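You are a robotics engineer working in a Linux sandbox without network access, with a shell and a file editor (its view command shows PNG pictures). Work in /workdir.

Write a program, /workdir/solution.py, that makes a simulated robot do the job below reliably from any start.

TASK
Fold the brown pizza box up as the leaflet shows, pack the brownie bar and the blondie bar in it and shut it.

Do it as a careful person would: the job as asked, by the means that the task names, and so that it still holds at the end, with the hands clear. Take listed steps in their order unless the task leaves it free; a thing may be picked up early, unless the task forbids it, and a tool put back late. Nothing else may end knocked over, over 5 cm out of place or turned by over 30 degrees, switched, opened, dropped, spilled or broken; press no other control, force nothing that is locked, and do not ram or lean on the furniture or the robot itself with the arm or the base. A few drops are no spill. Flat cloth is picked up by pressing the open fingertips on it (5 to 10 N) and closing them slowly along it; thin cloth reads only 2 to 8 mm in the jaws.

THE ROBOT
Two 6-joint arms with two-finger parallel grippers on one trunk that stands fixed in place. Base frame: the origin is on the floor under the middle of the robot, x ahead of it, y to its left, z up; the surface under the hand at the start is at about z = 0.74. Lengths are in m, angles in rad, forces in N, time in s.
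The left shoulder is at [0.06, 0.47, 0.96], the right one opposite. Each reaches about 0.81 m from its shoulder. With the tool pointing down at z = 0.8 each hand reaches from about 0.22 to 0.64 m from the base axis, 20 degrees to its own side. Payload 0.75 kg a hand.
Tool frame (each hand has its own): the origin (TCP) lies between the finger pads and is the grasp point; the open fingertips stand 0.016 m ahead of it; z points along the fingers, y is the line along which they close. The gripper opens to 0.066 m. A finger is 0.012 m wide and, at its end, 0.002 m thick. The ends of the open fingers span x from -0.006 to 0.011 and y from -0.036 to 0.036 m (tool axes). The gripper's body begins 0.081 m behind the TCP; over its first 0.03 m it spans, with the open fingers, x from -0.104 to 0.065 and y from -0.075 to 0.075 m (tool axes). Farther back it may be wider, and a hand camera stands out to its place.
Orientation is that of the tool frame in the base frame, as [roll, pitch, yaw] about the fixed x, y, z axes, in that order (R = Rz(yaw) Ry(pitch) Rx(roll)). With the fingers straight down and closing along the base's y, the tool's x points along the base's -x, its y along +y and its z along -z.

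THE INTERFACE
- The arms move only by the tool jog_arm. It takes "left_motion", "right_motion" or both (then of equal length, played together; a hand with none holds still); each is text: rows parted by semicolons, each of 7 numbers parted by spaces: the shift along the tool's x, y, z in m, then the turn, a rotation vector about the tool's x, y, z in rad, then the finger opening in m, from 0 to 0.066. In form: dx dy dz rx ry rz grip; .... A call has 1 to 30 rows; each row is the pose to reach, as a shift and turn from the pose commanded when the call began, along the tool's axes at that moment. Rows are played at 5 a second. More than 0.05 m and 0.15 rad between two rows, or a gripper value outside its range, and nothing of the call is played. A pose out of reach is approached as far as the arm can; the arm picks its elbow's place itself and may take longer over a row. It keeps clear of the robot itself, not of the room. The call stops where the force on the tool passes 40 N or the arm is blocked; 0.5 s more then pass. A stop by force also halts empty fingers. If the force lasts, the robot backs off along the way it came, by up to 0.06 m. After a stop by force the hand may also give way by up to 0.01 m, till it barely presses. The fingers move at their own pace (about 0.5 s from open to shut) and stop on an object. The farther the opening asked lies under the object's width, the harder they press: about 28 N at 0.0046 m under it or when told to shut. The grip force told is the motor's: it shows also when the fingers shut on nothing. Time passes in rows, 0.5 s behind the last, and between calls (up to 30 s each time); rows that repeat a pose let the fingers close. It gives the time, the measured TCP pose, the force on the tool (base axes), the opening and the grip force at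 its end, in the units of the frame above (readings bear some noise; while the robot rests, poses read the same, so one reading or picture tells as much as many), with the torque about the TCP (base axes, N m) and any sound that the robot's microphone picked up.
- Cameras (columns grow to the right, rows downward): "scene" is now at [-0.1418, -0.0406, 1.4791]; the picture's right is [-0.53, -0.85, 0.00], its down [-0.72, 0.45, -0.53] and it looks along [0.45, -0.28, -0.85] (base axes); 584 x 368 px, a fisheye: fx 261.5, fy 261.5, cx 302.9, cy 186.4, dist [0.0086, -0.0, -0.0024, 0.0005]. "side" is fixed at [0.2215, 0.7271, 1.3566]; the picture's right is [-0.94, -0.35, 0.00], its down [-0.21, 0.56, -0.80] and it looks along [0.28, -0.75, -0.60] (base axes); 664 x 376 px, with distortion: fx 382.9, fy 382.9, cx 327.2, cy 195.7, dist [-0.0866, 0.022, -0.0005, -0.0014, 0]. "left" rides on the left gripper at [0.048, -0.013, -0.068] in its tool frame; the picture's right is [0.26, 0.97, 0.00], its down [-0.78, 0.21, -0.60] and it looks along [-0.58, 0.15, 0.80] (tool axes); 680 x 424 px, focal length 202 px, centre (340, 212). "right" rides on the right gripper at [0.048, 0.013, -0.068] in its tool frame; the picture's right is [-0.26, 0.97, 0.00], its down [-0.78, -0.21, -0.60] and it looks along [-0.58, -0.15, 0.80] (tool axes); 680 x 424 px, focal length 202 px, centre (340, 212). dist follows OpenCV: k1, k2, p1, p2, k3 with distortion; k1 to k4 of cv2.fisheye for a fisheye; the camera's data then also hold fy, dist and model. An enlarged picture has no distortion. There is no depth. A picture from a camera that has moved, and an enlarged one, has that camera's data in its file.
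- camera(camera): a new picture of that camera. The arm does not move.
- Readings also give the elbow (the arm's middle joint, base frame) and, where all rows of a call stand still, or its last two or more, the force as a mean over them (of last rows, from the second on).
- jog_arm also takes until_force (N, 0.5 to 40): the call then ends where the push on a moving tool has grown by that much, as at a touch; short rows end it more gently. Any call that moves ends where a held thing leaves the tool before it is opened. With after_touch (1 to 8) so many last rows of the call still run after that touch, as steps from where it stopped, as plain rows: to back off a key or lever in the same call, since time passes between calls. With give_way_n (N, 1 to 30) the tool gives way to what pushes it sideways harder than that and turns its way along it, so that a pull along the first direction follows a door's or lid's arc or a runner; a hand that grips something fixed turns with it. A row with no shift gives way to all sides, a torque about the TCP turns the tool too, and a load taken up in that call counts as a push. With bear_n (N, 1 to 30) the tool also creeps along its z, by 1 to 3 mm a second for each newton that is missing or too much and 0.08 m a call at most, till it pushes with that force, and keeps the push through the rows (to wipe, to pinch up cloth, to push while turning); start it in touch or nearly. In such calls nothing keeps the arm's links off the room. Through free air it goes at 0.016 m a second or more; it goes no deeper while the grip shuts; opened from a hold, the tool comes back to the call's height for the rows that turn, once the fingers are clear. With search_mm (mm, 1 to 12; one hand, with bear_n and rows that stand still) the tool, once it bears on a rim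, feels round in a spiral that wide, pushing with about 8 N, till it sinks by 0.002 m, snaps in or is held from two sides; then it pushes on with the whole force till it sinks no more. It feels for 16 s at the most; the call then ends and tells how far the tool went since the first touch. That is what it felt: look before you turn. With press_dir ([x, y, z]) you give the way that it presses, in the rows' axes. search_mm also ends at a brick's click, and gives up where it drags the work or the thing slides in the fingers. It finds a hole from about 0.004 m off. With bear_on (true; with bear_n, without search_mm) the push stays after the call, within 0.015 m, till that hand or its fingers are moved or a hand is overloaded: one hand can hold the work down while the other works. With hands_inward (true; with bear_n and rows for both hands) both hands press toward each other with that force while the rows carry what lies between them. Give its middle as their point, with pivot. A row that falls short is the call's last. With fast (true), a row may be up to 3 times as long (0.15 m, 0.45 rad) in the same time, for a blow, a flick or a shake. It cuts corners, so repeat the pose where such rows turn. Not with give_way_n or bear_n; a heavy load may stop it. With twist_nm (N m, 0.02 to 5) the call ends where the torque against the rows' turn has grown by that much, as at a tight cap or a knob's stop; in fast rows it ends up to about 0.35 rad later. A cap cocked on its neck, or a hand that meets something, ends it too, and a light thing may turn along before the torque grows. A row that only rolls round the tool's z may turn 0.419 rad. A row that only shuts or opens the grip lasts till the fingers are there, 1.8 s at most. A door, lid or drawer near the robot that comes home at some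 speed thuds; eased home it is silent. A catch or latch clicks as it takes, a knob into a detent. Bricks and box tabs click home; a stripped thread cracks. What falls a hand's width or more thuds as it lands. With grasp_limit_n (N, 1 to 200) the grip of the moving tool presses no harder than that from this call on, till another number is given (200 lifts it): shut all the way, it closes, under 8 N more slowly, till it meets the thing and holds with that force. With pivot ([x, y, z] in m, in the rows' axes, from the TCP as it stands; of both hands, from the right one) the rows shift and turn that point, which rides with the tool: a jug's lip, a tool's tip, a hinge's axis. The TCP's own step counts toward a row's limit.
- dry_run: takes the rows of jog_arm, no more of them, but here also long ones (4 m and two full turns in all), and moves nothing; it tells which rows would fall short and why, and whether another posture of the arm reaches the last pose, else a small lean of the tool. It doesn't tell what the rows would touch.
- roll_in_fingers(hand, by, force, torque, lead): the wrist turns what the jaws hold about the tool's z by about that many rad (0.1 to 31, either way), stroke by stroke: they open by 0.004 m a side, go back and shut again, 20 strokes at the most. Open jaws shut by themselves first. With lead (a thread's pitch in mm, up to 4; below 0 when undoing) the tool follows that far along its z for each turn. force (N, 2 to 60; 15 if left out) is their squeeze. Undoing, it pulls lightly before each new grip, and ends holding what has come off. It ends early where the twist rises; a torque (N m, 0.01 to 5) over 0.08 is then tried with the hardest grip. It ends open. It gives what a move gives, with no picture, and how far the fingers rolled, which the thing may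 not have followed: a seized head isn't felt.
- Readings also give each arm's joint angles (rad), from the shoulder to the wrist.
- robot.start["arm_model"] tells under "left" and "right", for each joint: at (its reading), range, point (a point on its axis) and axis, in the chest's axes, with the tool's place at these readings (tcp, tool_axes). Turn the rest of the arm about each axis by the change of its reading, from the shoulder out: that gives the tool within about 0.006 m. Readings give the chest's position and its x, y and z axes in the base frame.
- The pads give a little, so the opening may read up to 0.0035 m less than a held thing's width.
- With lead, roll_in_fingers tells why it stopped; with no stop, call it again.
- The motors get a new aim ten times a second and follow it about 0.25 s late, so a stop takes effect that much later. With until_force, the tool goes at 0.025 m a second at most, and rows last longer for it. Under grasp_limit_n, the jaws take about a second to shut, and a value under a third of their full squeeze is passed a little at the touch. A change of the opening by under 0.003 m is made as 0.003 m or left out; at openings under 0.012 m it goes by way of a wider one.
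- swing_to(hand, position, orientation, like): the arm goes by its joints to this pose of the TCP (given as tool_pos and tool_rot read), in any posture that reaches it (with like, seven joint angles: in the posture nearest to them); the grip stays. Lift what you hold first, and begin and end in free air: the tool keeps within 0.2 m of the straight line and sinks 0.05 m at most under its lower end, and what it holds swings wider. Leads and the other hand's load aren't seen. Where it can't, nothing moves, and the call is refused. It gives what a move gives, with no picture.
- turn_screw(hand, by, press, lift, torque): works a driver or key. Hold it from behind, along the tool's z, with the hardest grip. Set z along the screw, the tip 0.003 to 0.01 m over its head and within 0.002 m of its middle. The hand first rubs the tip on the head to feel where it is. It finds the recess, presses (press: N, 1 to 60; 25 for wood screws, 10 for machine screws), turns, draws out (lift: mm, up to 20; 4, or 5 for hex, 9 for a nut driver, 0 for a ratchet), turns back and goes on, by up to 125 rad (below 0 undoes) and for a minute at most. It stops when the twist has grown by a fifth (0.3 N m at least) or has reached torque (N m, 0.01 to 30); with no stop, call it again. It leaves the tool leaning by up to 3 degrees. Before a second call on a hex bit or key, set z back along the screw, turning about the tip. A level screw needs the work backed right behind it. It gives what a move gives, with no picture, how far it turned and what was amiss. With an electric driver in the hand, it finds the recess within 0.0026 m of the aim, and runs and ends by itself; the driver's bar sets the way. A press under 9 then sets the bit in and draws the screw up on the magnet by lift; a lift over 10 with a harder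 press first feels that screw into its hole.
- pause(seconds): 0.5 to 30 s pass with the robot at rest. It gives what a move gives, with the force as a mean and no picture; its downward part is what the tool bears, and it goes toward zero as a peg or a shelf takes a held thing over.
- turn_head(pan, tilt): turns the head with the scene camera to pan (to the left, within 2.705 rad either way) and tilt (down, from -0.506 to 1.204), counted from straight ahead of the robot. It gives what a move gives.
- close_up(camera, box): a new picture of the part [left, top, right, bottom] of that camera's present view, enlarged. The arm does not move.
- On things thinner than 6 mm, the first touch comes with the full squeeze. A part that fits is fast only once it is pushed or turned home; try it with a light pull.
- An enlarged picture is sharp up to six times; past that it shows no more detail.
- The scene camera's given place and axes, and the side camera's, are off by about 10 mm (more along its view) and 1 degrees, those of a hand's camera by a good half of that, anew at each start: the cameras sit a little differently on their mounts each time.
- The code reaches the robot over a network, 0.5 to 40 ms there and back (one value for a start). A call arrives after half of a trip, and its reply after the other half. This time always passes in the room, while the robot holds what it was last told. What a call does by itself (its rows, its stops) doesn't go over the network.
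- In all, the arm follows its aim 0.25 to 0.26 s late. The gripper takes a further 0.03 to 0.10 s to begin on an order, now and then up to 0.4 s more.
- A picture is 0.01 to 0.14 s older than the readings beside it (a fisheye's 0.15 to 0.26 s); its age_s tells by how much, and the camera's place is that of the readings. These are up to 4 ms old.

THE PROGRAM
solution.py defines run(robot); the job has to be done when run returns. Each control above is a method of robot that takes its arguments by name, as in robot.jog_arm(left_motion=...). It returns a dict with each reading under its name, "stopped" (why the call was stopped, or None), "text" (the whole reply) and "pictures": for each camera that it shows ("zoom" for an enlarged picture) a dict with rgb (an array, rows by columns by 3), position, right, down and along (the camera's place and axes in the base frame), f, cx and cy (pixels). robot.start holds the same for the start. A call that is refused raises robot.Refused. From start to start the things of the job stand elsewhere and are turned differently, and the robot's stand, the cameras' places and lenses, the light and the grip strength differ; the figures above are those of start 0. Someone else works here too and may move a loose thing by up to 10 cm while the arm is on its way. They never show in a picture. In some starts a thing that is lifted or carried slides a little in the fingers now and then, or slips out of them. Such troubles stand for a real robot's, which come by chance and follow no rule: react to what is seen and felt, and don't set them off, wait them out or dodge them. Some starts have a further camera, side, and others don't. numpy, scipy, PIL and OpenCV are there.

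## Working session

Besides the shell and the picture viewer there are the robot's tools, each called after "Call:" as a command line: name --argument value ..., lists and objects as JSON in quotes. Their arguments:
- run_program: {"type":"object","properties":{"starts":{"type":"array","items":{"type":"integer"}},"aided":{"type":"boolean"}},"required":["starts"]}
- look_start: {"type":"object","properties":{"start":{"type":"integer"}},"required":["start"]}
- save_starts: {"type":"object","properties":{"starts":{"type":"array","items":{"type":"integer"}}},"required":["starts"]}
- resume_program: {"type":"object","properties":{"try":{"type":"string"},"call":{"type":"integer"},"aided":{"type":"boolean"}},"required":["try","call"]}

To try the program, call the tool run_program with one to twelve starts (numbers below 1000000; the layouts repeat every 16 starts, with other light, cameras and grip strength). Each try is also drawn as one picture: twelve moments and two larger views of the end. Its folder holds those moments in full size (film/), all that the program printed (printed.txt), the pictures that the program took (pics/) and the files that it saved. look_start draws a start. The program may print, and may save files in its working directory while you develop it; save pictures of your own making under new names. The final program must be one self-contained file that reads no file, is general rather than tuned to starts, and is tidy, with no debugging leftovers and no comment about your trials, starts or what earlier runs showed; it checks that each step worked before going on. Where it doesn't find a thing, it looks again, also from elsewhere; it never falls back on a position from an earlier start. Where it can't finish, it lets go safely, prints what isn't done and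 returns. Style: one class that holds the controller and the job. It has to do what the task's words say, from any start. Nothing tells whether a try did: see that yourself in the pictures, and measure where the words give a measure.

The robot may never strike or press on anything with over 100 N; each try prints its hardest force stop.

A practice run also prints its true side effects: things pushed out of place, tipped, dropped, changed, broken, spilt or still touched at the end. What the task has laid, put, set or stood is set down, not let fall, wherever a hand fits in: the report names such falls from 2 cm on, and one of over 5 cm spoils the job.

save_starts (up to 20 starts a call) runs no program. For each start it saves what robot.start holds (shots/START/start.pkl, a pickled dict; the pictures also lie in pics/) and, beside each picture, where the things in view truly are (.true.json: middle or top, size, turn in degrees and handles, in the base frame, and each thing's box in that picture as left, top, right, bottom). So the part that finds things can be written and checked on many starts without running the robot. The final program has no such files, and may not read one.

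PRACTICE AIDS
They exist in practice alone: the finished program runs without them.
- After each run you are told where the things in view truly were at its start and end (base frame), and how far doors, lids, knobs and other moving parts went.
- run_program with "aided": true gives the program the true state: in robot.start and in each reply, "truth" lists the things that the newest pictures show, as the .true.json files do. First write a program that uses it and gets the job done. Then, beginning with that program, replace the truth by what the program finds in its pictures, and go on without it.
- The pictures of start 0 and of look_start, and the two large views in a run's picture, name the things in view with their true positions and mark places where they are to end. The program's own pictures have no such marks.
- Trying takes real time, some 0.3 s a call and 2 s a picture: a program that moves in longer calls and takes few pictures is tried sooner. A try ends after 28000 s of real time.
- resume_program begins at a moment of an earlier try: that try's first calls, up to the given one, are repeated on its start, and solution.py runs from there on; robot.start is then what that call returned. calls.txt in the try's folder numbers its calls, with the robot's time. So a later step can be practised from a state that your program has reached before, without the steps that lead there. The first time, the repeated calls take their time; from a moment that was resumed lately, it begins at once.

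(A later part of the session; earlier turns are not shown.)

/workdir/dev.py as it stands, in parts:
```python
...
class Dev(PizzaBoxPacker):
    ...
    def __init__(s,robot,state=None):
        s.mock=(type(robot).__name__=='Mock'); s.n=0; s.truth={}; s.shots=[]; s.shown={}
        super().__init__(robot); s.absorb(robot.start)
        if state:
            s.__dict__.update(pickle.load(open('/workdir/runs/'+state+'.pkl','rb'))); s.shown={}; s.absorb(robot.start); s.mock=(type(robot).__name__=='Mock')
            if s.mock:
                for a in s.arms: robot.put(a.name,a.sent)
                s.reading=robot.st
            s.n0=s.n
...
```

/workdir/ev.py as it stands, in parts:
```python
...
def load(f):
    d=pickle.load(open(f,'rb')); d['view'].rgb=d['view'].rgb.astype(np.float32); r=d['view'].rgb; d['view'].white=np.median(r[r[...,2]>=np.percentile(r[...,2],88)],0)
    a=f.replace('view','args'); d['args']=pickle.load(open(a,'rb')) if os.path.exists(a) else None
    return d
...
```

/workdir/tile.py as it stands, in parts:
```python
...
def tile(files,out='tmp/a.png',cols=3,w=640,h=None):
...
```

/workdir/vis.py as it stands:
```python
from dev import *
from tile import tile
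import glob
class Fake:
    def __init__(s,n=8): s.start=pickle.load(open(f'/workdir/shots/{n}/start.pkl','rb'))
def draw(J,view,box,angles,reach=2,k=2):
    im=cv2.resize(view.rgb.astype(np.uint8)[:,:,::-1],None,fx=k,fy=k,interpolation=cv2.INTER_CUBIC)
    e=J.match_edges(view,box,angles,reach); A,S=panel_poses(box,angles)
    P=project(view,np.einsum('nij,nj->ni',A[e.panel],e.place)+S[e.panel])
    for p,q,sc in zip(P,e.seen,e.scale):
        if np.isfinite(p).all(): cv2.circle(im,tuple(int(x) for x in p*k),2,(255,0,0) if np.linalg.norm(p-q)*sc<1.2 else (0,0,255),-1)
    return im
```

```bash
cd /workdir && cat runs/049_start6/printed.txt | cut -c1-230 | head -190
```

```text
box 0.69 [298.   4. -22.]  BOX [-79.    9.  -24.4]
306 of 336 (0, 0, 0)  BOX [25.  13.   1.6]
244 of 282 (0, 0, 0)  BOX [ 4.3  6.2 -0.9]
252 of 268 (0, 0, 0) 
272 of 295 (0, 0, 0)  BOX [ 4.4  4.4 -0.7]
194 of 218 (0, 0, 0)  BOX [ 6.   2.1 -0.1]
357 of 402 (0, 0, 0) 
382 of 430 (0, 6, 0) 
232 of 301 (0, 0, 0) 
329 of 374 (0, 0, 0)  BOX [ 3.6 -2.  -0.2]
322 of 408 (0, 0, 0)  BOX [-6.7 -9.  -1.5]
268 of 308 (0, 0, 0)  BOX [-4.3 -9.5 -1.1]
331 of 463 (0, 0, 0) 
adjusted 4.3 [6, 6]  BOX [-3.2 -9.5 -1. ]
   [-1.6 -1.4  1.9  1.4  0.2 -2.9] [ 3.4 -1.7 -2.9] [-0.5 -0.   0.5]
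   [-3.  -1.3  0.8 10.3 -1.7 -2.3] [-2.5 -2.6 -3.9] [-0.1 -0.4 -1. ]
brownie 0.95 [ 310. -312.   14.] 
gap 73 
blondie 0.98 [ 466. -336.   22.] 
   true-seen [-3. -9. -1.]
gap 103 
lag [-6.8 -5.9 -0. ]  BOX [-8. -5. -8.]
lag [ 7.1 -4.2 -0. ] 
lag [-7.7 -4.2 -0. ]  BOX [-5.  -6.  -6.3]
lag [ 1.  -2.3 -0. ] 
  fit#50 look 406/429  dbox [ 0.4  0.2 -3.6] true-fit [-5.4 -9.2 -0.9] 
CHECKPOINT stage0 call 51 t 83.6
  fit#56 pry 233/291  dbox [ 0.6  1.6 -0.1] true-fit [ -6.  -11.7  -0.8] 
level 1.5  BOX [ -5.6 -11.6  -0.8]
caught err [ 0.1 -1.   1.4] 
lift err [-2.  -1.4 -3.4] NS=22
STOPPED 60 pry/pry_side stopped in row 4 (left hand): the force on the tool passed its limit at 42 N (the readings
SETBACK stopped in row 4 (left hand): the force on the tool passed its limit at 42 N (the readings are from after the stop); the commanded pose is now the measured one NS=5 BOX [ -5.6 -13.6  -0.2]
box 0.78 [386.  -20.   -1.8]  BOX [  4.4 -15.6  -0.8]
  fit#71 look 392/404  dbox [25.4 22.7  2.1] true-fit [-4.4 -8.7 -0.9] NS:-0/5
  fit#74 look 368/424  dbox [-1.8  1.5  0.3] true-fit [ -3.5 -10.8  -1.2] NS:2/5
  fit#80 pry 245/296  dbox [ 3.2 -0.9 -0.3] true-fit [ -5.6 -12.   -0.9] NS:4/5
level 1.2  BOX [ -5.8 -11.6  -0.9]
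caught err [ 0.8 -2.9  1.5] 
lift err [ 3.9 -0.6  3.1] NS=36
scoop err [ 1.9 -2.7 -2.2] NS=71
  fit#86 pry 254/302  dbox [1.8 0.4 0.5] true-fit [ -6.7 -12.1  -0.8] NS:32/33
  fit#91 pry 144/161  dbox [-7.2  2.   0.2] true-fit [-6.2 -5.8 -0.9] 
level 4.8 NS=32 BOX [-4.8 -6.  -0.9]
caught err [-0.8 -3.8  8.5] FS=5
lift err [-2.6  0.6  0.2] FS=32
scoop err [ 2.3 -1.6  3.2] FS=67
  fit#97 pry 179/198  dbox [ 0.6  1.8 -0. ] true-fit [-5.4 -6.8 -0.9] FS:30/31
  fit#101 hover 137/183  dbox [-1.7 -2.4  0.4] true-fit [-5.6 -8.3 -0.7] 
125 err [3.7 0.5 3.9] FS=117 BOX [-5.3 -7.6 -0.7]
peak err [ 0.2 -1.  -0.4] FS=144 FFE=-12 FBE=-12
  fit#108 crease_side 168/207  dbox [-0.7  0.3 -0.1] true-fit [-4.5 -7.9 -0.7] FS:84/83
  fit#113 hover 285/333  dbox [-4.1 -3.2 -0.4] true-fit [ -5.2 -11.5  -0.9] NS:32/32
125 err [-4.6  0.4  0.2] FS=83 FFE=-1 FBE=-1 NS=121 BOX [ -3.1 -10.7  -0.9]
peak err [0.6 1.  0.3] NS=142 NFE=-9 NBE=-9
  fit#120 crease_side 266/310  dbox [-1.1 -0.9  0.2] true-fit [-1.  -9.8 -0.5] NS:87/83
CHECKPOINT stage1 call 120 t 242.6
  fit#123 hover 91/167  dbox [-0.3 -5.1  0.9] true-fit [-0.4 -4.5 -1.4] NS:86/83
peak err [3.4 5.6 1.8] NS=84 NFE=135 NBE=-0 BOX [-0.4 -4.2 -0.8]
  fit#128 pinch_fold 185/242  dbox [ 3.6  2.3 -0.1] true-fit [-4.  -6.5 -0.7] NS:87/83 NFE:77/78
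  fit#130 hover 145/267  dbox [-1.5  1.5  0.4] true-fit [-3.  -7.8 -1.1] NS:84/83
peak err [ 3.5 -4.9 -0.9] FS=89 FFE=134 NFE=78 BOX [-3.3 -8.2 -1.7]
  fit#135 pinch_fold 124/183  dbox [ 2.8 -0.5 -1. ] true-fit [-6.1 -7.7 -0.7] FS:84/84 FFE:78/78
CHECKPOINT stage2 call 135 t 290.2
  fit#137 pry 56/73  dbox [-0.5 -1.  -0.3] true-fit [-5.7 -6.4 -0.4] top:-1/0
level 4.1 FS=84 FFE=78 BOX [-5.7 -6.2 -0.4]
caught err [-3.   0.3  3.6] 
lift err [0.3 2.8 3.6] top=14 inner=18
scoop err [-0.3  0.8  1.2] front=7 inner=47
  fit#143 pry 68/95  dbox [-0.   1.1  0.5] true-fit [-5.7 -6.3 -0.9] front:1/-0 top:6/3 inner:10/20
front up [ -2.2 -95.2  71.7] front=82 top=7 inner=28 FS=78 FFE=88 NS=78 NFE=88
  fit#148 raise_front 155/224  dbox [-1.7  1.6 -0.1] true-fit [-4.  -7.9 -0.8] front:40/44 top:5/3 inner:10/21 FS:80/78 FFE:76/77 NS:83/78
roll 58 err [ 0.4 -0.7  0.7] front=92 top=9 inner=32 FFE=95 NFE=95 BOX [-4.  -7.8 -0.8]
roll 58 err [0.2 0.  2.6] front=94 top=14 inner=43 FFE=108 NFE=108
roll 58 err [0.9 0.2 5.1] top=17 inner=54 FFE=111 NFE=111
roll 60 err [ 2.  -0.2 12.6] top=20 FFE=113 NFE=113
roll 46 err [ 1.3 10.1 12.8] front=88 inner=65 FFE=104 NFE=104
roll 36 err [ 2.2 13.3 18. ] top=16 inner=80 FS=83 FFE=102 NS=83 NFE=102
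SETBACK the inner wall caught on the ears 
box 0.73 [366.  -20.    1.4] front=51 top=6 inner=40 FFE=82 NFE=82 BOX [-11.   -5.8  -0.3]
  fit#166 look 348/396  dbox [29.3 19.9  0.5] true-fit [-6.3 -7.9 -0.8] front:19/51 top:38/6 inner:28/40 FS:82/83 FFE:76/82 NS:84/82 NFE:78/82
  fit#169 look 337/396  dbox [-2.3  1.4  0.1] true-fit [ -4.8 -10.1  -0.9] front:51/51 top:13/6 inner:34/40 FS:83/83 FFE:76/82 NS:85/82 NFE:78/82
roll 59 err [-1.2  0.1  1.3] front=85 top=8 inner=49 FS=81 FFE=89 NS=80 NFE=89 BOX [ -3.6 -11.3  -0.9]
roll 59 err [-1.5  0.4  1.6] front=89 top=10 inner=60
roll 59 err [-1.1  0.3  2.1] front=90 inner=72 FFE=92 NFE=92
roll 59 err [-0.7  1.   3.3] top=14 inner=79 NS=82
roll 45 err [-3.1  6.8  5.7] front=86 inner=83 FS=82 FFE=89 NFE=89
roll 36 err [-2.1  5.5  4.1] front=88 inner=107 FS=86 NS=86
roll 24 err [-4.   4.9  3.5] front=90 top=16 inner=130 FS=87 NS=87
STOPPED 181 roll_inner_wall/lock_front stopped in row 3 (right hand): the held thing left the tool; the commanded pose is now the
roll 15 err [ 0.2  0.6 -0.1] top=40 inner=126
pinch 5.1 [ 57.  -96.4  15.8] top=54 BOX [ -1.6 -11.3  -1. ]
touched 5.9 [-51.8 -86.4  58.3] top=56 inner=124 BOX [-0.6 -7.3 -0.3]
SOUND 189 heard: click, click
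pressed 6.2 [-51.8 -85.4  55.8] top=91 inner=90 FS=89 NS=89
  fit#193 look 279/320  dbox [3.2 2.9 0.5] true-fit [ -3.8 -10.2  -0.8] front:85/90 top:50/90 inner:107/90 FS:89/89 NS:92/89
SETBACK the tabs did not catch  BOX [ -3.7 -10.5  -0.8]
box 0.86 [370.  -20.    0.5] 
  fit#204 look 294/309  dbox [30.2 24.1  2.1] true-fit [-7.2 -9.1 -0.9] front:89/90 top:85/90 inner:86/90 FFE:90/90
  fit#207 look 301/324  dbox [-3.2  1.9 -0.3] true-fit [ -4.  -11.2  -0.6] front:85/90 top:54/90 inner:112/90 NS:93/89
CHECKPOINT stage3 call 208 t 461.1
  fit#214 hover 201/241  dbox [-2.7  6.9 -0. ] true-fit [ -2.  -13.3  -0.6] FS:88/89
peak err [ 1.4 -0.4  0.7] NBE=149 BOX [-5.4 -9.3 -1.1] TILT 1
  fit#219 pinch_fold 339/359  dbox [-1.   2.5  0.1] true-fit [ -5.4 -12.7  -0.7] front:87/90 FS:90/89 NBE:92/86
  fit#226 hover 156/177  dbox [-4.2 -0.1  0.2] true-fit [-1.4 -8.9 -0.8] front:87/90 NBE:89/86
peak err [6.3 4.9 1.6] top=88 inner=92 FBE=151 NBE=86 BOX [-0.6 -7.7 -0.8]
  fit#231 pinch_fold 186/198  dbox [ 4.7  3.4 -0.5] true-fit [ -5.3 -12.1  -0.9] front:87/90 FS:90/90 FBE:86/87 NBE:89/86
CHECKPOINT stage4 call 232 t 534.3
lag [-0.6 -0.7 -0. ] FBE=87 BOX [-6. -5.  0.]
lag [-0.1  0.2 -0. ] 
  fit#241 look 273/293  dbox [0.6 1.1 0.4] true-fit [-7.6 -8.1 -0.6] front:88/90 top:89/86 inner:90/94
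  fit#246 hover 143/146  dbox [-4.3  2.4  0.1] true-fit [ -2.4 -10.7  -0.7] top:89/86 inner:90/94 back:-3/0 lid:3/-0 flap:-2/0
  fit#248 hover 102/115  dbox [-1.   0.7  0.1] true-fit [ -0.5 -12.   -0.8] top:89/86 inner:90/94 lid:3/-0
level 2.7 top=86 BOX [ -0.4 -12.1  -0.8]
caught err [-0.7 -0.9  2.9] 
up err [-5.1 -2.3 -5. ] flap=4
  fit#254 hover 154/155  dbox [-0.1 -0.4 -0.2] true-fit [ -0.4 -10.7  -0.6] top:89/86 inner:90/94 back:-3/0 lid:3/-0 flap:5/4 FS:88/90
  fit#256 hover 99/111  dbox [ 0.5  0.5 -0. ] true-fit [ -0.7 -11.5  -0.6] top:89/86 inner:90/94 back:-3/0 lid:3/-0
level 2.7 
caught err [ 0.4 -1.2  3.2] 
up err [-5.8 -2.2 -4.8] back=16 lid=26 flap=42
STOPPED 261 pry_lid/raise_lid stopped in row 14 (right hand): the force on the tool passed its limit at 40 N (the readin
SETBACK stopped in row 14 (right hand): the force on the tool passed its limit at 40 N (the readings are from after the stop); the commanded pose is now the measured one back=0 lid=4 flap=25
box 0.91 [386.  -60.    6.3]  BOX [  1.1 -18.6  -0.6]
  fit#272 look 246/261  dbox [32.9 19.9  4.1] true-fit [-7.9 -7.9 -0.7] top:90/86 inner:90/94 back:1/-0 flap:5/25 FS:90/90 NBE:88/86
  fit#275 look 291/323  dbox [-5.3  0.5 -0. ] true-fit [-2.8 -8.3 -0.7] front:90/90 top:89/86 inner:90/94 lid:2/5 flap:27/25 FFE:88/90 NFE:86/90
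  fit#280 hover 141/145  dbox [-1.5  3.1  0.2] true-fit [ -1.1 -11.6  -0.8] top:89/86 inner:90/94 back:-4/0 lid:10/5 flap:22/25 NFE:86/90 NBE:88/86
pinched [ -0.4 334.8  41.4] back=3 flap=39 BOX [ -2.  -10.7  -0.8]
held [  2.7  71.3 250.4] back=90 lid=8 flap=-18 FBE=90 NBE=90 BOX [-5.  -7.7  1. ]
  fit#287 raise_back 364/392  dbox [0.6 2.4 2.3] true-fit [ -5.6 -10.1  -1.3] front:92/90 top:89/86 inner:89/94 back:22/28 lid:13/6 flap:5/3 FS:93/90 FFE:89/90 FBE:88/87 NS:92/90 NFE:86/90 NBE:87/86
CHECKPOINT stage5 call 287 t 676.8
  fit#289 hover 157/200  dbox [-1.3 -1.1  1. ] true-fit [-4.4 -9.3 -2.3] front:92/90 top:89/85 inner:89/94 back:25/28 lid:9/6 FS:93/90 FBE:87/87 NFE:86/90 NBE:85/86
peak err [ 1.3 -3.1  2.9] inner=94 back=28 lid=-3 flap=-6 FBE=87 NBE=87 NW=100 BOX [-4.1 -9.6 -2.3]
  fit#293 pinch_fold 151/229  dbox [-5.   4.4  0.1] true-fit [  0.9 -14.   -2.4] front:97/90 top:90/85 inner:89/94 back:26/28 lid:8/-3 flap:4/-4 FS:97/90 NS:89/90 NFE:86/90 NBE:83/86 NW:48/52
  fit#295 hover 247/331  dbox [ 4.1  2.5 -0.3] true-fit [ -3.2 -17.7  -2.1] front:97/90 top:90/85 inner:89/94 back:25/28 lid:4/-3 flap:6/-4 FS:99/90 FBE:85/87 NFE:86/90 NBE:83/86 NW:51/52
peak err [ 0.  -2.3 -0.9] flap=-14 NW=154 BOX [ -3.5 -18.8  -2.1]
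  fit#299 pinch_fold 201/297  dbox [-3.2 -6.6 -0.3] true-fit [ -0.4 -12.2  -1.8] front:97/90 top:90/85 inner:89/94 back:27/29 lid:-0/-2 flap:-1/-4 FS:92/90 FBE:85/87 NS:93/90 NFE:86/90 NBE:84/86 NW:108/92
  fit#301 hover 104/130  dbox [-1.7 -3.6  0.1] true-fit [ 2.1 -9.2 -1.9] front:97/90 top:90/85 inner:89/94 back:29/29 lid:-3/-2 flap:-2/-4 FBE:85/87 NS:94/90 NFE:86/90 NBE:84/86 NW:107/92
peak err [-0.3 -1.5  2.2] lid=-12 flap=-29 FW=101 NW=92 BOX [ 0.5 -7.6 -0.5]
  fit#305 pinch_fold 203/255  dbox [-0.8 -2.9 -0.1] true-fit [ 2.3 -4.7 -0.8] front:98/90 top:90/85 inner:89/94 back:32/29 lid:-7/-12 FBE:85/87 FW:1/52 NS:96/90 NFE:86/90 NBE:83/86 NW:106/92
  fit#307 hover 102/171  dbox [-1.2  3.1 -0.9] true-fit [ 3.7 -7.8  0.2] front:98/90 top:90/85 inner:89/94 lid:-6/-12 flap:-1/-4 FBE:85/87 FW:1/52 NS:96/90 NFE:86/90 NBE:83/86 NW:105/92
peak err [4.4 3.3 3.2] lid=-4 flap=-6 BOX [ 4.2 -8.3  0.2]
  fit#311 pinch_fold 174/196  dbox [ 1.1 -1.5  0.4] true-fit [ 2.1 -6.8 -0.2] front:98/90 top:90/85 inner:89/94 back:33/29 lid:-8/-4 flap:-1/-4 FS:91/90 FBE:85/87 FW:57/56 NS:96/90 NFE:86/90 NBE:82/86 NW:105/92
  fit#313 hover 211/295  dbox [-0.   1.5  0.2] true-fit [ 2.2 -8.6 -0.4] front:97/90 top:90/85 inner:89/94 back:33/29 lid:-8/-4 flap:1/-4 FBE:84/87 FW:55/56 NS:96/90 NFE:86/90 NBE:83/86 NW:105/92
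peak err [-0.9 -0.1  0.7] back=29 flap=-13 FW=152 BOX [  3.2 -10.1  -1.2]
  fit#317 pinch_fold 171/272  dbox [1.2 1.  0.2] true-fit [  2.1 -11.1  -1.2] front:97/90 top:90/85 inner:89/94 back:35/29 lid:-12/-4 flap:2/-4 FS:88/89 FBE:83/87 FW:78/90 NS:97/90 NFE:86/90 NBE:82/86 NW:104/92
  fit#319 hover 206/280  dbox [-0.8 -0.7 -0.3] true-fit [  2.7 -10.7  -1. ] front:96/90 top:90/85 inner:89/94 back:36/29 lid:-14/-4 flap:2/-4 FS:90/89 FBE:83/87 FW:85/90 NS:97/90 NFE:86/90 NBE:83/86 NW:104/92
peak err [-0.5  0.6 -0.8] lid=-8 flap=-22 FW=158
  fit#323 pinch_fold 179/277  dbox [ 1.  -0.4  0.3] true-fit [  2.3 -10.5  -1.3] front:96/90 top:90/85 inner:89/94 back:39/29 lid:-17/-8 flap:3/-4 FBE:82/87 FW:83/95 NS:96/90 NFE:86/90 NBE:82/86 NW:105/92
SETBACK the far wing does not stay up flap=-4 FW=95 BOX [  2.  -10.9  -1.3]
box 0.88 [382.  -68.   13.4] back=27 lid=-4 BOX [  3.  -17.9  -1.3]
  fit#334 look 224/235  dbox [34.4 23.2 -0.6] true-fit [-8.4 -6.2 -0.7] front:90/90 top:91/85 inner:91/94 back:24/27 lid:-1/-4 flap:3/-4 FBE:86/87 FW:92/95 NS:96/90 NFE:86/90 NBE:81/86 NW:105/92
  fit#337 look 217/228  dbox [-4.3  1.   0.2] true-fit [-4.2 -7.2 -0.9] front:91/90 top:91/85 inner:91/94 lid:-1/-4 flap:3/-4 FFE:88/90 FW:94/95 NS:96/90 NFE:86/90 NBE:81/86 NW:105/92
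  fit#342 hover 193/261  dbox [-0.9 -2.5  0.2] true-fit [-2.9 -5.  -1.1] top:91/85 inner:91/94 back:26/27 lid:-4/-4 flap:1/-4 FW:93/95 NS:94/90 NFE:86/90 NBE:82/86 NW:100/92
peak err [6.2 6.6 2.1] lid=-1 flap=116 BOX [-2.8 -4.6 -1.1]
  fit#346 pinch_fold 136/177  dbox [-2.3  9.5  0. ] true-fit [ -0.5 -14.1  -1.2] top:91/85 inner:91/94 back:28/27 flap:72/66 FBE:87/87 FW:94/95 NS:92/90 NFE:86/90 NBE:82/86 NW:100/92
CHECKPOINT stage6 call 347 t 880.8
brownie 0.93 [ 310. -296.   14.] flap=66 BOX [ -5.7 -21.5  -1.1]
   true-seen [ -4. -23.  -2.]
brownie 0.93 [ 307.  -312.5   12. ] 
brownie 0.86 [ 308.5 -312.5   12. ] 
gripped 0.0448 2.9 err [-0.2 -0.4  7.5] 
down err [-0.5 -2.4  7.8] 
  fit#369 move_bar 71/126  dbox [ 0.5 -8.3  0.5] true-fit [ -6.2 -13.2  -1.7] front:88/90 top:91/85 inner:91/94 flap:72/66 NS:93/90 NFE:86/90 NBE:85/86 NW:100/92
brownie 0.93 [399.2   1.3  13.5]  BOX [ -6.2 -11.6  -1.7]
   true-seen [  -7.2   -7.3 -181.5]
packed [ 1.5 48.8  0. ] -0 
blondie 0.97 [ 470. -332.   22.] 
   true-seen [ -7. -13.  -1.]
blondie 0.94 [ 468.5 -336.5   21. ] 
   true-seen [-5.5 -8.5  0. ]
blondie 0.94 [ 470.  -336.5   21. ] 
   true-seen [-7.  -8.5  0. ]
gripped 0.0491 5.6 err [-2.3 -1.2  5.3] 
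down err [ 0.1 -0.3  8.5] 
  fit#393 move_bar 112/126  dbox [ 0.9 -2.7 -0.9] true-fit [-7.1 -8.9 -0.7] top:89/85 inner:89/94 back:27/26 flap:72/66 NS:93/90 NFE:86/90 NW:100/92
blondie 0.90 [419.4 -75.5  13.5]  BOX [-7.3 -8.1 -0.7]
   true-seen [-8.4 -6.5 -0.5]
packed [  3.1 -27.    0. ] 1 
CHECKPOINT stage7 call 395 t 956.2
wings err [-1.1  2.3 -2.5] back=90 lid=50 FBE=90 NBE=90
landed err [2.2 2.1 4.6] lid=71
backed [ 0.6 98.  36.3] flap=77 BOX [ -6.3 -12.1  -0.7]
tucked err [3.6 1.9 0.4] lid=82 flap=121
pressed err [-1.3 -2.2 -1. ] lid=91 flap=89 BOX [ -5.3 -15.1  -0.7]
  fit#412 hover 161/288  dbox [-4.9 -3.8  0.5] true-fit [ -0.5 -11.3  -1.2] top:89/85 inner:89/94 back:48/90 lid:9/92 FS:91/89 FBE:86/90 NS:93/90 NFE:87/90 NBE:84/90 NW:100/92
  fit#414 look 84/97  dbox [ 2.9 -4.7 -1.1] true-fit [-2.1 -6.6 -0.2] front:92/90 top:91/85 inner:91/94 back:83/90 lid:63/92 flap:92/89 FS:92/89 FBE:84/90 NS:93/90 NBE:84/90 NW:100/92
  fit#417 look 119/223  dbox [3.2 0.6 0.2] true-fit [-5.1 -6.8 -0.4] top:91/85 inner:90/94 back:51/90 lid:33/92 flap:92/89 FS:89/89 FBE:83/90 NS:94/90 NBE:87/90 NW:100/92
CHECKPOINT stage8 call 417 t 1029.8
```

```bash
cd /workdir && cat > lg.py <<'EOF'
"""lg.py RUNGLOB [first-last stage]: compact log; fits only where a fold is off by >9 deg or unsure"""
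import sys,re,glob
lo,hi=(map(int,sys.argv[2].split('-')) if len(sys.argv)>2 else (0,9))
quiet=len(sys.argv)>3
for d in sorted(glob.glob('/workdir/runs/'+sys.argv[1]+'*')):
    print('==',d.split('/')[-1]); st=0
    for l in open(d+'/printed.txt'):
        l=re.sub(r'\s+',' ',l.strip()); l=l.replace('[ ','[').replace('. ',' ').replace('.]',']').replace(' ]',']')
        if l.startswith('CHECKPOINT'):
            st=int(l.split()[1][5:])+1
            if lo<=st-1<=hi: print(l)
            continue
        if not lo<=st<=hi: continue
        if re.match(r'\d+ of \d+|level|lag|true-seen|\[',l): continue
        if l.startswith('fit#'):
            bad=[m for m in re.findall(r'(\w+):(-?\d+)/(-?\d+)',l) if abs(int(m[1])-int(m[2]))>9]
            if not bad and 'UNSURE' not in l: continue
            l=' '.join(l.split()[:3])+(' UNSURE ' if 'UNSURE' in l else ' ')+' '.join(f'{a}:{b}/{c}' for a,b,c in bad)
        elif quiet and not re.match('SETBACK|STOPPED|Not done|Trace|The |.*Error',l): continue
        print(' ',re.sub(r' BOX \[.*?\]','',l)[:150])
EOF
python3 lg.py 049_start13; python3 lg.py 049_start0; python3 lg.py 049_start9 0-2
```

```text
== 049_start13
  box 0.95 [402 32 -14]
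  adjusted 2.1 [6, 6]
  brownie 0.82 [342 -344 -18]
  gap 110
  blondie 0.89 [542 -324 -18]
  gap 91
CHECKPOINT stage0 call 51 t 80.7
  caught err [0 -4.7 1.9]
  lift err [-1 -3.4 -4.3] NS=21
  scoop err [-0.9 -0.9 2.5] NS=70
  caught err [-0.1 -0.8 3.9]
  lift err [-1.4 0.4 1.7] FS=30
  scoop err [4.6 -1.5 3.6] FS=66
  125 err [7.6 1.4 7.3] FS=110
  peak err [0.1 -0.3 0.5] FS=143 FFE=-10 FBE=-10
  125 err [-2.7 -0.4 1] FS=82 FFE=-1 FBE=-1 NS=122
  peak err [-0 0.2 -0.9] NS=143 NFE=-11 NBE=-11
CHECKPOINT stage1 call 94 t 181.4
  peak err [1.9 4.5 1.1] NS=87 NFE=136 NBE=-0
  peak err [0.5 -3.4 1.5] FS=89 FFE=134 NS=83 NFE=78
CHECKPOINT stage2 call 109 t 228.7
  caught err [-5 1.7 0.3]
  lift err [0.6 3.3 4.1] top=14 inner=17
  scoop err [-1.3 -0.8 1.3] inner=55
  fit#117 pry 94/121 inner:-0/24
  caught err [1.9 4.2 0.3]
  lift err [-15.8 35.4 -0.1] front=12 top=10 inner=50 back=2 FFE=108 TILT 2
  scoop err [-0.3 2.4 -1.4] FS=78 FFE=84 TILT 1
  fit#123 pry 93/120 inner:-1/26
  caught err [-2.5 7.2 0.4]
  lift err [-20.1 37.3 -0.8] front=12 top=10 inner=52 FFE=106 TILT 2
  scoop err [-2.8 3 -0.8] front=10 inner=51 FS=77 FFE=86 TILT 1
  fit#129 pry 80/107 inner:-4/28
  caught err [-5 8.5 0.5]
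  lift err [-20.8 38.9 -1.4] front=15 top=9 inner=53 FFE=115 TILT 2
  scoop err [-3.3 5.2 0.9] front=13 inner=51 FS=74 FFE=91 NS=81 TILT 2
  fit#135 pry 87/111 inner:-4/29
  caught err [-8.2 9.9 0.1]
  lift err [-24.5 38.6 0.3] front=18 top=8 inner=51 FFE=109 TILT 2
  scoop err [-7.9 4.7 0.3] front=15 inner=48 FFE=92 TILT 2
  fit#141 pry 94/133 inner:-6/30
  caught err [-1.1 -4.6 0]
  lift err [-23.5 40.7 -3] front=14 top=6 inner=45 FFE=98 TILT 2
  scoop err [-6 2.3 -3.4] inner=48 FFE=90 TILT 2
  fit#147 pry 82/105 inner:-9/30
  caught err [-7.3 8.7 0.2]
  lift err [-25.6 39.5 -0.8] front=18 top=8 inner=50 FFE=112 TILT 2
  scoop err [-6.3 1 0.9] front=14 top=6 inner=46 FFE=84 TILT 2
  SETBACK a panel would not come off the table TILT 2
  box 0.96 [394 0 1.1] front=3 top=0 inner=29 FFE=77
  fit#162 look 356/381 top:31/0
  fit#165 look 352/380 inner:3/29
  fit#170 pry 80/102 inner:-7/29
  caught err [-4.8 9.3 0.3]
  lift err [-18 33.2 -1.5] front=18 top=7 inner=48 FFE=106 TILT 1
  scoop err [-2.7 2.7 -1] front=15 FFE=83
  fit#176 pry 94/120 inner:-8/30
  caught err [-0.2 4.5 0.1]
  lift err [-17.4 33.3 -1.7] front=17 top=6 inner=45 FFE=100
  scoop err [-2.3 0.4 -2] front=15 FFE=77
  fit#182 pry 88/115 inner:-12/30
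  caught err [1.8 -1.8 0.2]
  lift err [-21.1 38.6 -2.6] front=17 top=6 inner=45 FFE=98
  scoop err [-3.8 4.1 -2.4] inner=48 FFE=91
  fit#188 pry 81/109 inner:-12/30
  caught err [-3.7 10.1 0.4]
  lift err [-23.1 39.8 -1.7] front=21 top=8 inner=48 FFE=115 TILT 1
  scoop err [-4.2 4.3 -1] front=18 FFE=88
  fit#194 pry 89/118 inner:-12/30
  caught err [-4.8 12.4 0.3]
  lift err [-22.3 38.9 -1.6] front=23 top=7 inner=46 FFE=114 TILT 1
  scoop err [-3.7 4.2 0.4] front=19 inner=44 FFE=86
  fit#200 pry 89/128 inner:-11/30
  caught err [-0.2 1.8 0.3]
  lift err [-22.1 41.1 -0.9] front=20 top=6 inner=46 FFE=104
  scoop err [-3.4 3.7 -1.8] front=19 FFE=88
  fit#206 pry 88/111 inner:-15/30
  caught err [-3.8 11.8 1.7]
  lift err [-19.7 39.1 1.5] front=24 top=7 inner=45 FFE=115 TILT 1
  scoop err [4.3 -7.5 0.9] front=73 top=-14 inner=21 FS=71 FFE=83 NS=78 NFE=85
  SETBACK a panel would not come off the table
  STOPPED 211 limit_grip/withdraw stopped in row 11 (left hand): the force on the tool passed its limit at 44 N (the reading
  SETBACK stopped in row 11 (left hand): the force on the tool passed its limit at 44 N (the readings are from after the stop); the commanded pose is no
  box 0.94 [386 -4 0] back=-0
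  fit#222 look 377/416 front:17/33 top:27/-0
  fit#225 look 378/429 inner:11/22
  fit#238 look 362/389 inner:11/23
  roll 59 err [3.2 2.9 12.7] front=79 inner=30 FFE=86 NFE=86
  roll 60 err [2.7 1.3 5.5] front=76
  roll 60 err [-0.3 -2 -1.4] front=68 FFE=82 NFE=82
  roll 60 err [-0.8 -2.1 -1.5]
  roll 45 err [-0.5 0.1 -3.1] front=65
  roll 37 err [0 -3.1 -0.9]
  roll 24 err [0.3 -2.3 -1.4] front=74 FFE=84 NFE=84
  roll 15 err [3.7 0.8 2.6] front=82 FFE=87 NFE=87
  pinch 7.0 [58.2 -94.4 18] inner=27
  touched 7.7 [-60.4 -84.7 42.5] inner=24
  pressed 7.7 [-61.5 -83.8 35.2]
  fit#261 look 187/394 UNSURE front:6/46 inner:17/28 FS:88/72 FFE:88/77 NFE:88/78
  SETBACK the box is not where it was front=46 inner=28 FFE=77 NFE=78
  box 0.92 [398 24 8.4]
  fit#272 look 352/406 front:33/46 top:20/1 inner:15/28 FFE:89/77 NS:92/72 NFE:88/78
  fit#275 look 299/345 NS:92/72 NFE:91/78
  fit#288 look 329/394 NS:91/72 NFE:90/78
  roll 58 err [-0.4 -0.8 1.2] front=86 top=6 inner=44 FFE=91 NFE=91
  roll 58 err [-0.9 0.3 2.1] front=90 top=8 inner=53 FS=74 FFE=100 NS=74 NFE=100
  roll 58 err [-0.6 3.1 5] front=94 top=10 inner=61 FS=77 FFE=106 NS=77 NFE=106
  roll 58 err [-0.1 4.1 11.9] top=12 FFE=108 NFE=108
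  roll 45 err [-0.2 10 12.3] front=84 inner=75 FS=79 FFE=95 NS=79 NFE=95
  roll 36 err [-0.3 11.2 14.8] front=86 inner=88 FS=83 FFE=98 NS=83 NFE=89
  roll 25 err [-1.1 9.1 13.1] front=90 top=14 inner=114 FS=85 FFE=90 NS=85
  roll 18 err [0.5 5.2 20.9] top=23 inner=119
  pinch 5.1 [57.6 -92.9 33.3] top=52 inner=127 FS=88 NS=88
  touched 6.4 [-52.9 -85.8 57.1] top=55 inner=124
  SOUND 307 heard: click, click
  pressed 6.4 [-52.7 -85.3 55.2] top=90 inner=90
CHECKPOINT stage3 call 311 t 719.4
  peak err [0.8 -0.4 0.7] NBE=150
  peak err [5 3.8 3.5] top=87 inner=93 FBE=151 NS=90 NBE=86
CHECKPOINT stage4 call 335 t 790.6
  caught err [-1.3 -0.3 1.3]
  up err [-5.3 -1.4 -4.7] flap=7
  caught err [0.5 -1.6 1.4]
  up err [-5.2 -2.1 -4.3] inner=95 back=14 lid=28 flap=44
  pinched [-2.2 333.6 27.2] back=0 lid=5
  held [-4.1 68.3 248.7] back=90 lid=8 flap=-18 FBE=90 NBE=90 TILT 1
CHECKPOINT stage5 call 372 t 890.7
  peak err [-0.4 -2.3 2.4] back=28 lid=-1 flap=-13 FBE=88 NBE=86 NW=99
  fit#378 pinch_fold 155/223 NW:39/52
  peak err [3.6 -2.5 -0.1] lid=2 flap=-4 NW=142
  peak err [-1.1 -0.6 0.2] back=26 lid=-1 flap=-22 NW=155
  fit#392 hover 43/101 UNSURE 
  SETBACK the box is not where it was flap=-4 NW=93
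  box 0.96 [418 -32 9.9] back=22
  peak err [1.3 -0.1 3.5] lid=-6 flap=-30 FW=100
  fit#417 pinch_fold 190/224 FW:71/52
  fit#419 hover 199/269 FW:70/52
  peak err [1.8 2.1 -0.5] flap=-21 FW=153
  peak err [-1.5 3 5.3] lid=1 flap=112 FW=92
CHECKPOINT stage6 call 430 t 1091.2
  brownie 0.81 [342 -332 -18] back=20 lid=-2 flap=64
  brownie 0.85 [342 -344 -16.5]
  brownie 0.82 [343.5 -344 -16.5]
  gripped 0.0451 2.5 err [-0.4 -0.6 6.8]
  down err [0.5 -1.2 9.7]
  brownie 0.92 [402.1 13.2 12]
  packed [7.6 47.8 0] -1
  blondie 0.88 [546 -324 -22]
  blondie 0.89 [546 -325.5 -21]
  blondie 0.87 [546 -325.5 -21]
  gripped 0.0493 4.4 err [-2.7 0.2 6.1]
  down err [-0.1 -0.3 9.2]
  blondie 0.96 [416.2 -64.4 12]
  packed [5 -26.7 0] -0
CHECKPOINT stage7 call 477 t 1159.2
  wings err [-1.3 2.9 -2.2] back=90 lid=48 FBE=90 NBE=90
  landed err [2.7 0.4 0.9] lid=70
  backed [-1 98.2 35.4] flap=68
  tucked err [3.6 -1.1 0.2] back=89 lid=84 flap=110
  pressed err [3.9 -0.4 3.8] lid=92 flap=88
  fit#495 hover 124/248 UNSURE back:50/88 lid:40/93
  SETBACK the box is not where it was
  box 0.93 [410 -44 10.4]
  fit#509 look 114/203 back:-14/88 lid:1/93
  STOPPED 512 swing_lid/shut stopped in row 29 (left hand): the force on the tool passed its limit at 46 N (the reading
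  SETBACK stopped in row 29 (left hand): the force on the tool passed its limit at 46 N (the readings are from after the stop); the commanded pose is no
  box 0.12 [410 -68 42.3]
  box 0.11 [414 -72 42.3]
  box 0.11 [410 -72 42.3]
  SETBACK the box is nowhere to be seen
  box 0.12 [410 -68 42.3]
  box 0.11 [410 -72 42.3]
  box 0.11 [410 -72 42.3]
  SETBACK the box is nowhere to be seen
  box 0.12 [410 -68 42.3]
  box 0.12 [414 -72 42.3]
  box 0.11 [410 -72 42.3]
  SETBACK the box is nowhere to be seen
  Not done (the box is nowhere to be seen): shutting the lid
== 049_start0
  box 0.77 [390 -36 24]
  adjusted 2.8 [6, 6]
  brownie 0.90 [294 -292 18]
  gap 30
  blondie 0.95 [530 -292 2]
  gap 57
CHECKPOINT stage0 call 64 t 101.6
  caught err [0.1 -3.6 1.6]
  lift err [-1.2 -2.6 -4.5] NS=21
  scoop err [-2.4 -0.4 1.4] NS=68
  caught err [-0.1 -2 5.8] FS=2
  lift err [-0.1 0.6 -1.8] FS=27
  scoop err [2.3 -1.4 5.9] FS=69
  125 err [9.3 0.6 9.7] FS=107
  peak err [-0.9 1.5 1.7] FS=142 FFE=-9 FBE=-9
  125 err [-3 0.3 -1.5] FS=83 FFE=-1 FBE=-1 NS=123
  peak err [3.1 0.6 2.4] NS=140 NFE=-7 NBE=-7
CHECKPOINT stage1 call 109 t 203.1
  peak err [1.5 6.1 0.1] NS=84 NFE=135 NBE=-1
  peak err [0.9 -2.4 0.7] FS=89 FFE=135 NS=82 NFE=78 TILT 1
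CHECKPOINT stage2 call 124 t 250.2
  caught err [-2.8 0.5 0.7]
  lift err [0.7 1.8 2.3] top=14 inner=15
  scoop err [-0 -1.8 -1] front=8 top=17 inner=43
  front up [-2.9 -94.2 72.4] front=84 top=9 inner=24 FS=78 FFE=88 NS=77 NFE=88
  roll 58 err [-3.7 0.8 1.9] front=91 inner=29 FFE=94 NFE=95
  roll 58 err [-3.4 1.1 3.5] front=93 top=15 inner=38 FFE=102 NFE=102
  roll 58 err [-3.1 1.3 5.9] top=18 inner=51 FFE=104 NFE=104
  roll 60 err [-2.4 1.7 11.7] inner=57
  roll 45 err [-2.8 9.7 10.9] front=84 inner=71 FS=80 FFE=94 NS=80 NFE=94
  roll 37 err [-2.9 9.8 11.3] front=82 top=15 inner=93 FS=85 FFE=89 NS=85 NFE=89
  roll 24 err [-7 7.3 3.8] front=90 inner=134 FS=88 NS=88
  STOPPED 146 roll_inner_wall/lock_front stopped in row 3 (right hand): the held thing left the tool; the commanded pose is now the
  roll 16 err [-1.2 4.9 -0.5] top=42 inner=124
  pinch 5.1 [54.1 -91.2 16] top=54
  touched 5.8 [-51.9 -89.3 59.1] top=56 TILT 1
  SOUND 154 heard: click, click
  pressed 6.5 [-51.8 -88.2 56.6] top=92 inner=88
CHECKPOINT stage3 call 158 t 328.0
  peak err [4.3 1.6 -0.9] top=90 inner=90 NBE=148
  peak err [2.5 4 3.1] top=89 inner=92 FBE=151 NS=90 NBE=85
CHECKPOINT stage4 call 182 t 399.3
  caught err [0 -0.2 2.2]
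  up err [-6.7 -0.9 -5.2] inner=93 flap=3
  caught err [0.1 8.5 1.8]
  up err [-6.9 -3.5 -8.2] back=13 lid=32 flap=20
  pinched [-1 335.6 31.2] back=0 lid=7 flap=30
  held [-1.5 69.2 252.5] back=90 lid=9 flap=-18 FBE=90 NBE=90
CHECKPOINT stage5 call 219 t 498.5
  peak err [0.1 -1.4 -1.4] back=28 lid=7 flap=-7 FBE=87 NBE=86 NW=100
  peak err [-2.8 0.3 -3.4] back=30 lid=4 flap=-21 NW=152
  fit#231 pinch_fold 224/282 NW:113/91
  fit#233 hover 125/153 NW:113/91
  peak err [0.2 -0.5 2] lid=-4 FW=101 NW=91
  fit#237 pinch_fold 157/262 FW:42/52 NW:113/91
  fit#239 hover 195/320 NW:113/91
  peak err [-2.3 -0.7 2.4] back=28 flap=-11 FW=150
  fit#243 pinch_fold 153/225 back:39/29 lid:-15/-5 NW:107/91
  fit#245 hover 102/153 lid:-13/-1 NW:106/91
  peak err [1.3 1.1 3.6] lid=4 flap=111 FW=89
  fit#249 pinch_fold 140/158 NW:106/91
CHECKPOINT stage6 call 250 t 612.0
  brownie 0.89 [298 -276 18] back=26 lid=-0 flap=63
  brownie 0.91 [295 -292.5 16.5]
  brownie 0.89 [296.5 -292.5 16.5]
  gripped 0.0439 3.1 err [0.7 -0 13.1]
  down err [4.1 1.5 13.9]
  fit#274 move_bar 64/102 NW:106/91
  brownie 0.94 [409.2 14.1 9]
  packed [7.2 51.6 0] -1
  blondie 0.94 [530 -288 2]
  blondie 0.92 [534.5 -292.5 3]
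  blondie 0.88 [534.5 -292.5 3]
  gripped 0.0496 3.8 err [0.4 -0.4 8.4]
  down err [-0.8 -0.2 10.9]
  fit#298 move_bar 121/122 NW:106/91
  blondie 0.96 [416.8 -69 10.5]
  packed [-0.6 -27.8 0] 0
CHECKPOINT stage7 call 300 t 689.8
  wings err [1.4 2.8 0.9] back=90 lid=47 FBE=90 NBE=90
  landed err [3 0.3 2] lid=69 flap=67
  backed [0.9 99 36.2] flap=73
  tucked err [2.9 -0.3 2.1] lid=81 flap=112
  pressed err [-0.6 -1.6 -1.4] lid=90 flap=90
  fit#317 hover 140/269 back:-1/90 lid:-5/91 NW:107/91
  fit#319 look 122/238 back:-18/90 lid:0/91 NW:107/91
  fit#322 look 140/288 UNSURE back:23/90 lid:3/91 NW:103/91
  SETBACK the box is not where it was
  box 0.09 [418 -80 47.5]
  box 0.09 [410 -84 47.5]
  box 0.10 [426 -80 47.5]
  SETBACK the box is nowhere to be seen
  box 0.09 [418 -80 47.5]
  box 0.10 [406 -84 47.5]
  box 0.10 [426 -80 47.5]
  SETBACK the box is nowhere to be seen
  box 0.10 [418 -80 47.5]
  box 0.10 [406 -84 47.5]
  box 0.10 [422 -80 47.5]
  SETBACK the box is nowhere to be seen
  box 0.09 [418 -80 47.5]
  box 0.10 [410 -84 47.5]
  box 0.10 [422 -80 47.5]
  SETBACK the box is nowhere to be seen
  Not done (the box is nowhere to be seen): shutting the lid
== 049_start9
  box 0.70 [314 136 24]
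  adjusted 3.4 [6, 6]
  brownie 0.82 [486 -104 42]
  gap 0
  brownie 0.89 [489 -104 45]
  brownie 0.86 [489 -104 45]
  gripped 0.0449 2.9 err [-3.6 -1 4.6]
  down err [-3.2 -0.3 4.7]
  brownie 0.89 [605 -182.5 28.5]
  gap 39
  blondie 0.89 [622 192 6]
  gap 34
  adjusted 4.5 [6, 6]
CHECKPOINT stage0 call 97 t 154.1
  caught err [0.2 -2.1 1.5]
  lift err [-2.1 -2.7 -7.3] NS=18
  scoop err [-4.3 0.8 2.9] NS=65
  caught err [-0.1 -5.7 3.2] FS=3
  lift err [-0.6 -0.3 -1.4] FS=28
  scoop err [4.9 -2.1 1.7] FS=66
  125 err [7.7 0.7 5.7] FS=108
  peak err [-0.7 -0.1 0.4] FS=139 FFE=-3 FBE=-3
  125 err [-1.8 -1 0.9] FS=80 FFE=-1 FBE=-1 NS=122
  peak err [0.1 -0.7 -0.4] NS=142 NFE=-5 NBE=-6
CHECKPOINT stage1 call 138 t 264.2
  fit#141 hover 35/117 UNSURE 
  SETBACK the box is not where it was NS=82 NFE=-1 NBE=-1
  box 0.88 [378 -8 7.7]
  fit#152 look 363/421 NFE:96/-1
  fit#155 look 342/402 NFE:96/-1
  fit#160 hover 209/325 NFE:95/-1
  peak err [-1.8 -2.3 -15.4] FS=89 FFE=135
  fit#165 pinch_fold 96/155 NFE:95/-1
CHECKPOINT stage2 call 165 t 333.3
```

```bash
cd /workdir && cat ev.py evs.py t19.py tile.py; ls runs | tail -14; ls runs/049_start0 | head -70 | tr '\n' ' '
```

```text
"""python3 ev.py RUN [n..] : rerun interpret on dumped views; draws the listed ones"""
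from vis import *
def load(f):
    d=pickle.load(open(f,'rb')); d['view'].rgb=d['view'].rgb.astype(np.float32); r=d['view'].rgb; d['view'].white=np.median(r[r[...,2]>=np.percentile(r[...,2],88)],0)
    a=f.replace('view','args'); d['args']=pickle.load(open(a,'rb')) if os.path.exists(a) else None
    return d
if __name__=='__main__':
  run=glob.glob(f'/workdir/runs/{sys.argv[1]}*')[0]; ims=[]; J=PizzaBoxPacker(Fake(0))
  R=eval(os.environ.get('R','None'))
  for f in sorted(glob.glob(run+'/view*.pkl')):
    n=int(f[-7:-4])
    if sys.argv[2:] and str(n) not in sys.argv[2:]: continue
    d=load(f)
    if R is None and not d['args']: continue
    J.box=d['est']; J.angles=dict(d['est_angles']); t=time.time()
    rg,*st,sl=(R,5) if R is not None else d['args']; st=eval(os.environ.get('ST','None')) or (st[0] if st else ())
    fit=J.interpret(d['view'],rg or {},st,sl); A=d['angles']
    print(n,d['arm'],f'{fit.good.sum()}/{fit.expected.sum()}',fit.sure,d['box']-fit.box,' '.join(f'{SHORT(k)}:{fit.angles[k]:.0f}±{fit.doubt.get(k,0):.1f}/{A[k]:.0f}' for k in A if abs(fit.angles[k]-A[k])>2.5 or k in (rg or {})),'%.1fs'%(time.time()-t))
    if sys.argv[2:]: im=draw(J,fit.view,fit.box,fit.angles); cv2.putText(im,str(n),(10,40),0,1.2,(0,0,255),2); ims.append(im)
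  if ims: tile(ims,cols=min(2,len(ims)),w=900,h=560)
"""python3 evs.py RUNGLOB : rerun interpret on all dumps, print the bad ones"""
from ev import *
from multiprocessing import Pool
def one(f):
    d=load(f)
    if not d['args']: return
    J=PizzaBoxPacker(Fake(0)); J.box=d['est']; J.angles=dict(d['est_angles']); A=d['angles']; rg,st,sl=d['args']
    rg=rg or {}; free=set(rg).union(*st)
    if abs(d['box']-J.box).max()>30 or any(abs(A[k]-J.angles[k])>15 for k in A if k not in free and k not in('top','inner')): return
    fit=J.interpret(d['view'],rg,st,sl); E={k:fit.angles[k]-A[k] for k in A}; E['inner']=E.get('inner',0)+E.pop('top',0)
    bad=not fit.sure or max(map(abs,E.values()))>8 or abs(d['box']-fit.box).max()>10
    return f[5:],fit.good.sum(),fit.expected.sum(),bad,d['box']-fit.box,' '.join(f'{SHORT(k)}:{fit.angles[k]:.0f}/{A[k]:.0f}' for k in E if abs(E[k])>8)
if __name__=='__main__':
    R=[r for r in Pool(2).map(one,sorted(f for g in sys.argv[1:] for f in glob.glob(f'runs/{g}*/view*.pkl'))) if r]
    for r in R:
        if r[3]: print(*r)
    print(len(R),'ratio',np.percentile([r[1]/max(r[2],1) for r in R],[2,10,50])*100)
from ev import *
J=PizzaBoxPacker(Fake(9)); ims=[]
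for run,n in (('048_start9',139),('048_start9',142),('048_start9',156),('048_start0',273)):
    d=load(f'runs/{run}/view{n:03d}.pkl'); v=d['view']
    f=J.fit(v,d['box'],d['angles'],{'box':(0,0,0),'camera':(8,2)},(12,6,3,2)); print(n,f.good,f.expected,f.view.place-v.place)
    im=draw(J,f.view,f.box,f.angles); cv2.putText(im,str(n),(10,40),0,1.2,(0,0,255),2); ims.append(im)
print(list(PANELS))
tile(ims,cols=2,w=900,h=560)
import sys,cv2,numpy as np,os
def tile(files,out='tmp/a.png',cols=3,w=640,h=None):
    ims=[]
    for f in files:
        im=cv2.imread(f) if isinstance(f,str) else f
        hh=h or int(w*0.62)
        k=min(w/im.shape[1],hh/im.shape[0])
        im=cv2.resize(im,None,fx=k,fy=k,interpolation=cv2.INTER_AREA if k<1 else cv2.INTER_CUBIC)
        c=np.zeros((hh,w,3),np.uint8); c[:min(hh,im.shape[0]),:min(w,im.shape[1])]=im[:hh,:w]
        if isinstance(f,str): cv2.putText(c,os.path.basename(f)[:-4],(4,16),0,.55,(0,0,255),2)
        ims.append(c)
    while len(ims)%cols: ims.append(ims[0]*0)
    cv2.imwrite(out,np.vstack([np.hstack(ims[i:i+cols]) for i in range(0,len(ims),cols)]))
if __name__=='__main__':
    tile(sys.argv[3:],cols=int(sys.argv[1]),w=int(sys.argv[2]))
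045_start4
046_start4
047_start0
047_start5
047_start6
047_start9
048_start0
048_start13
048_start6
048_start9
049_start0
049_start13
049_start6
049_start9
args050.pkl args063.pkl args069.pkl args075.pkl args080.pkl args086.pkl args090.pkl args097.pkl args102.pkl args109.pkl args112.pkl args117.pkl args119.pkl args124.pkl args126.pkl args132.pkl args137.pkl args158.pkl args164.pkl args169.pkl args176.pkl args181.pkl args191.pkl args196.pkl args198.pkl args204.pkl args206.pkl args212.pkl args219.pkl args221.pkl args225.pkl args227.pkl args231.pkl args233.pkl args237.pkl args239.pkl args243.pkl args245.pkl args249.pkl args274.pkl args298.pkl args317.pkl args319.pkl args322.pkl calls.txt film film.png pics printed.txt solution.py stage0.pkl stage1.pkl stage2.pkl stage3.pkl stage4.pkl stage5.pkl stage6.pkl stage7.pkl view006.pkl view008.pkl view010.pkl view012.pkl view014.pkl view016.pkl view019.pkl view021.pkl view023.pkl view025.pkl view027.pkl view029.pkl 
```

```bash
cd /workdir && cat vis.py; cat > raw.py <<'EOF'
"""raw.py RUN:n ... : raw views"""
from ev import *
ims=[]
for a in sys.argv[1:]:
    r,n=a.split(':'); d=load(glob.glob(f'runs/{r}/view{int(n):03d}.pkl')[0]); im=d['view'].rgb[...,::-1].astype(np.uint8).copy(); cv2.putText(im,a,(10,30),0,.8,(0,0,255),2); ims.append(im)
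tile(ims,cols=min(3 if len(ims)>4 else 2,len(ims)),w=680 if len(ims)<=4 else 600,h=424 if len(ims)<=4 else 374)
EOF
python3 raw.py 049_start0:317 049_start0:319 049_start0:322 049_start0:231 049_start13:117 049_start9:141 049_start9:152 049_start6:317 049_start6:305
```

```text
from dev import *
from tile import tile
import glob
class Fake:
    def __init__(s,n=8): s.start=pickle.load(open(f'/workdir/shots/{n}/start.pkl','rb'))
def draw(J,view,box,angles,reach=2,k=2):
    im=cv2.resize(view.rgb.astype(np.uint8)[:,:,::-1],None,fx=k,fy=k,interpolation=cv2.INTER_CUBIC)
    e=J.match_edges(view,box,angles,reach); A,S=panel_poses(box,angles)
    P=project(view,np.einsum('nij,nj->ni',A[e.panel],e.place)+S[e.panel])
    for p,q,sc in zip(P,e.seen,e.scale):
        if np.isfinite(p).all(): cv2.circle(im,tuple(int(x) for x in p*k),2,(255,0,0) if np.linalg.norm(p-q)*sc<1.2 else (0,0,255),-1)
    return im
```

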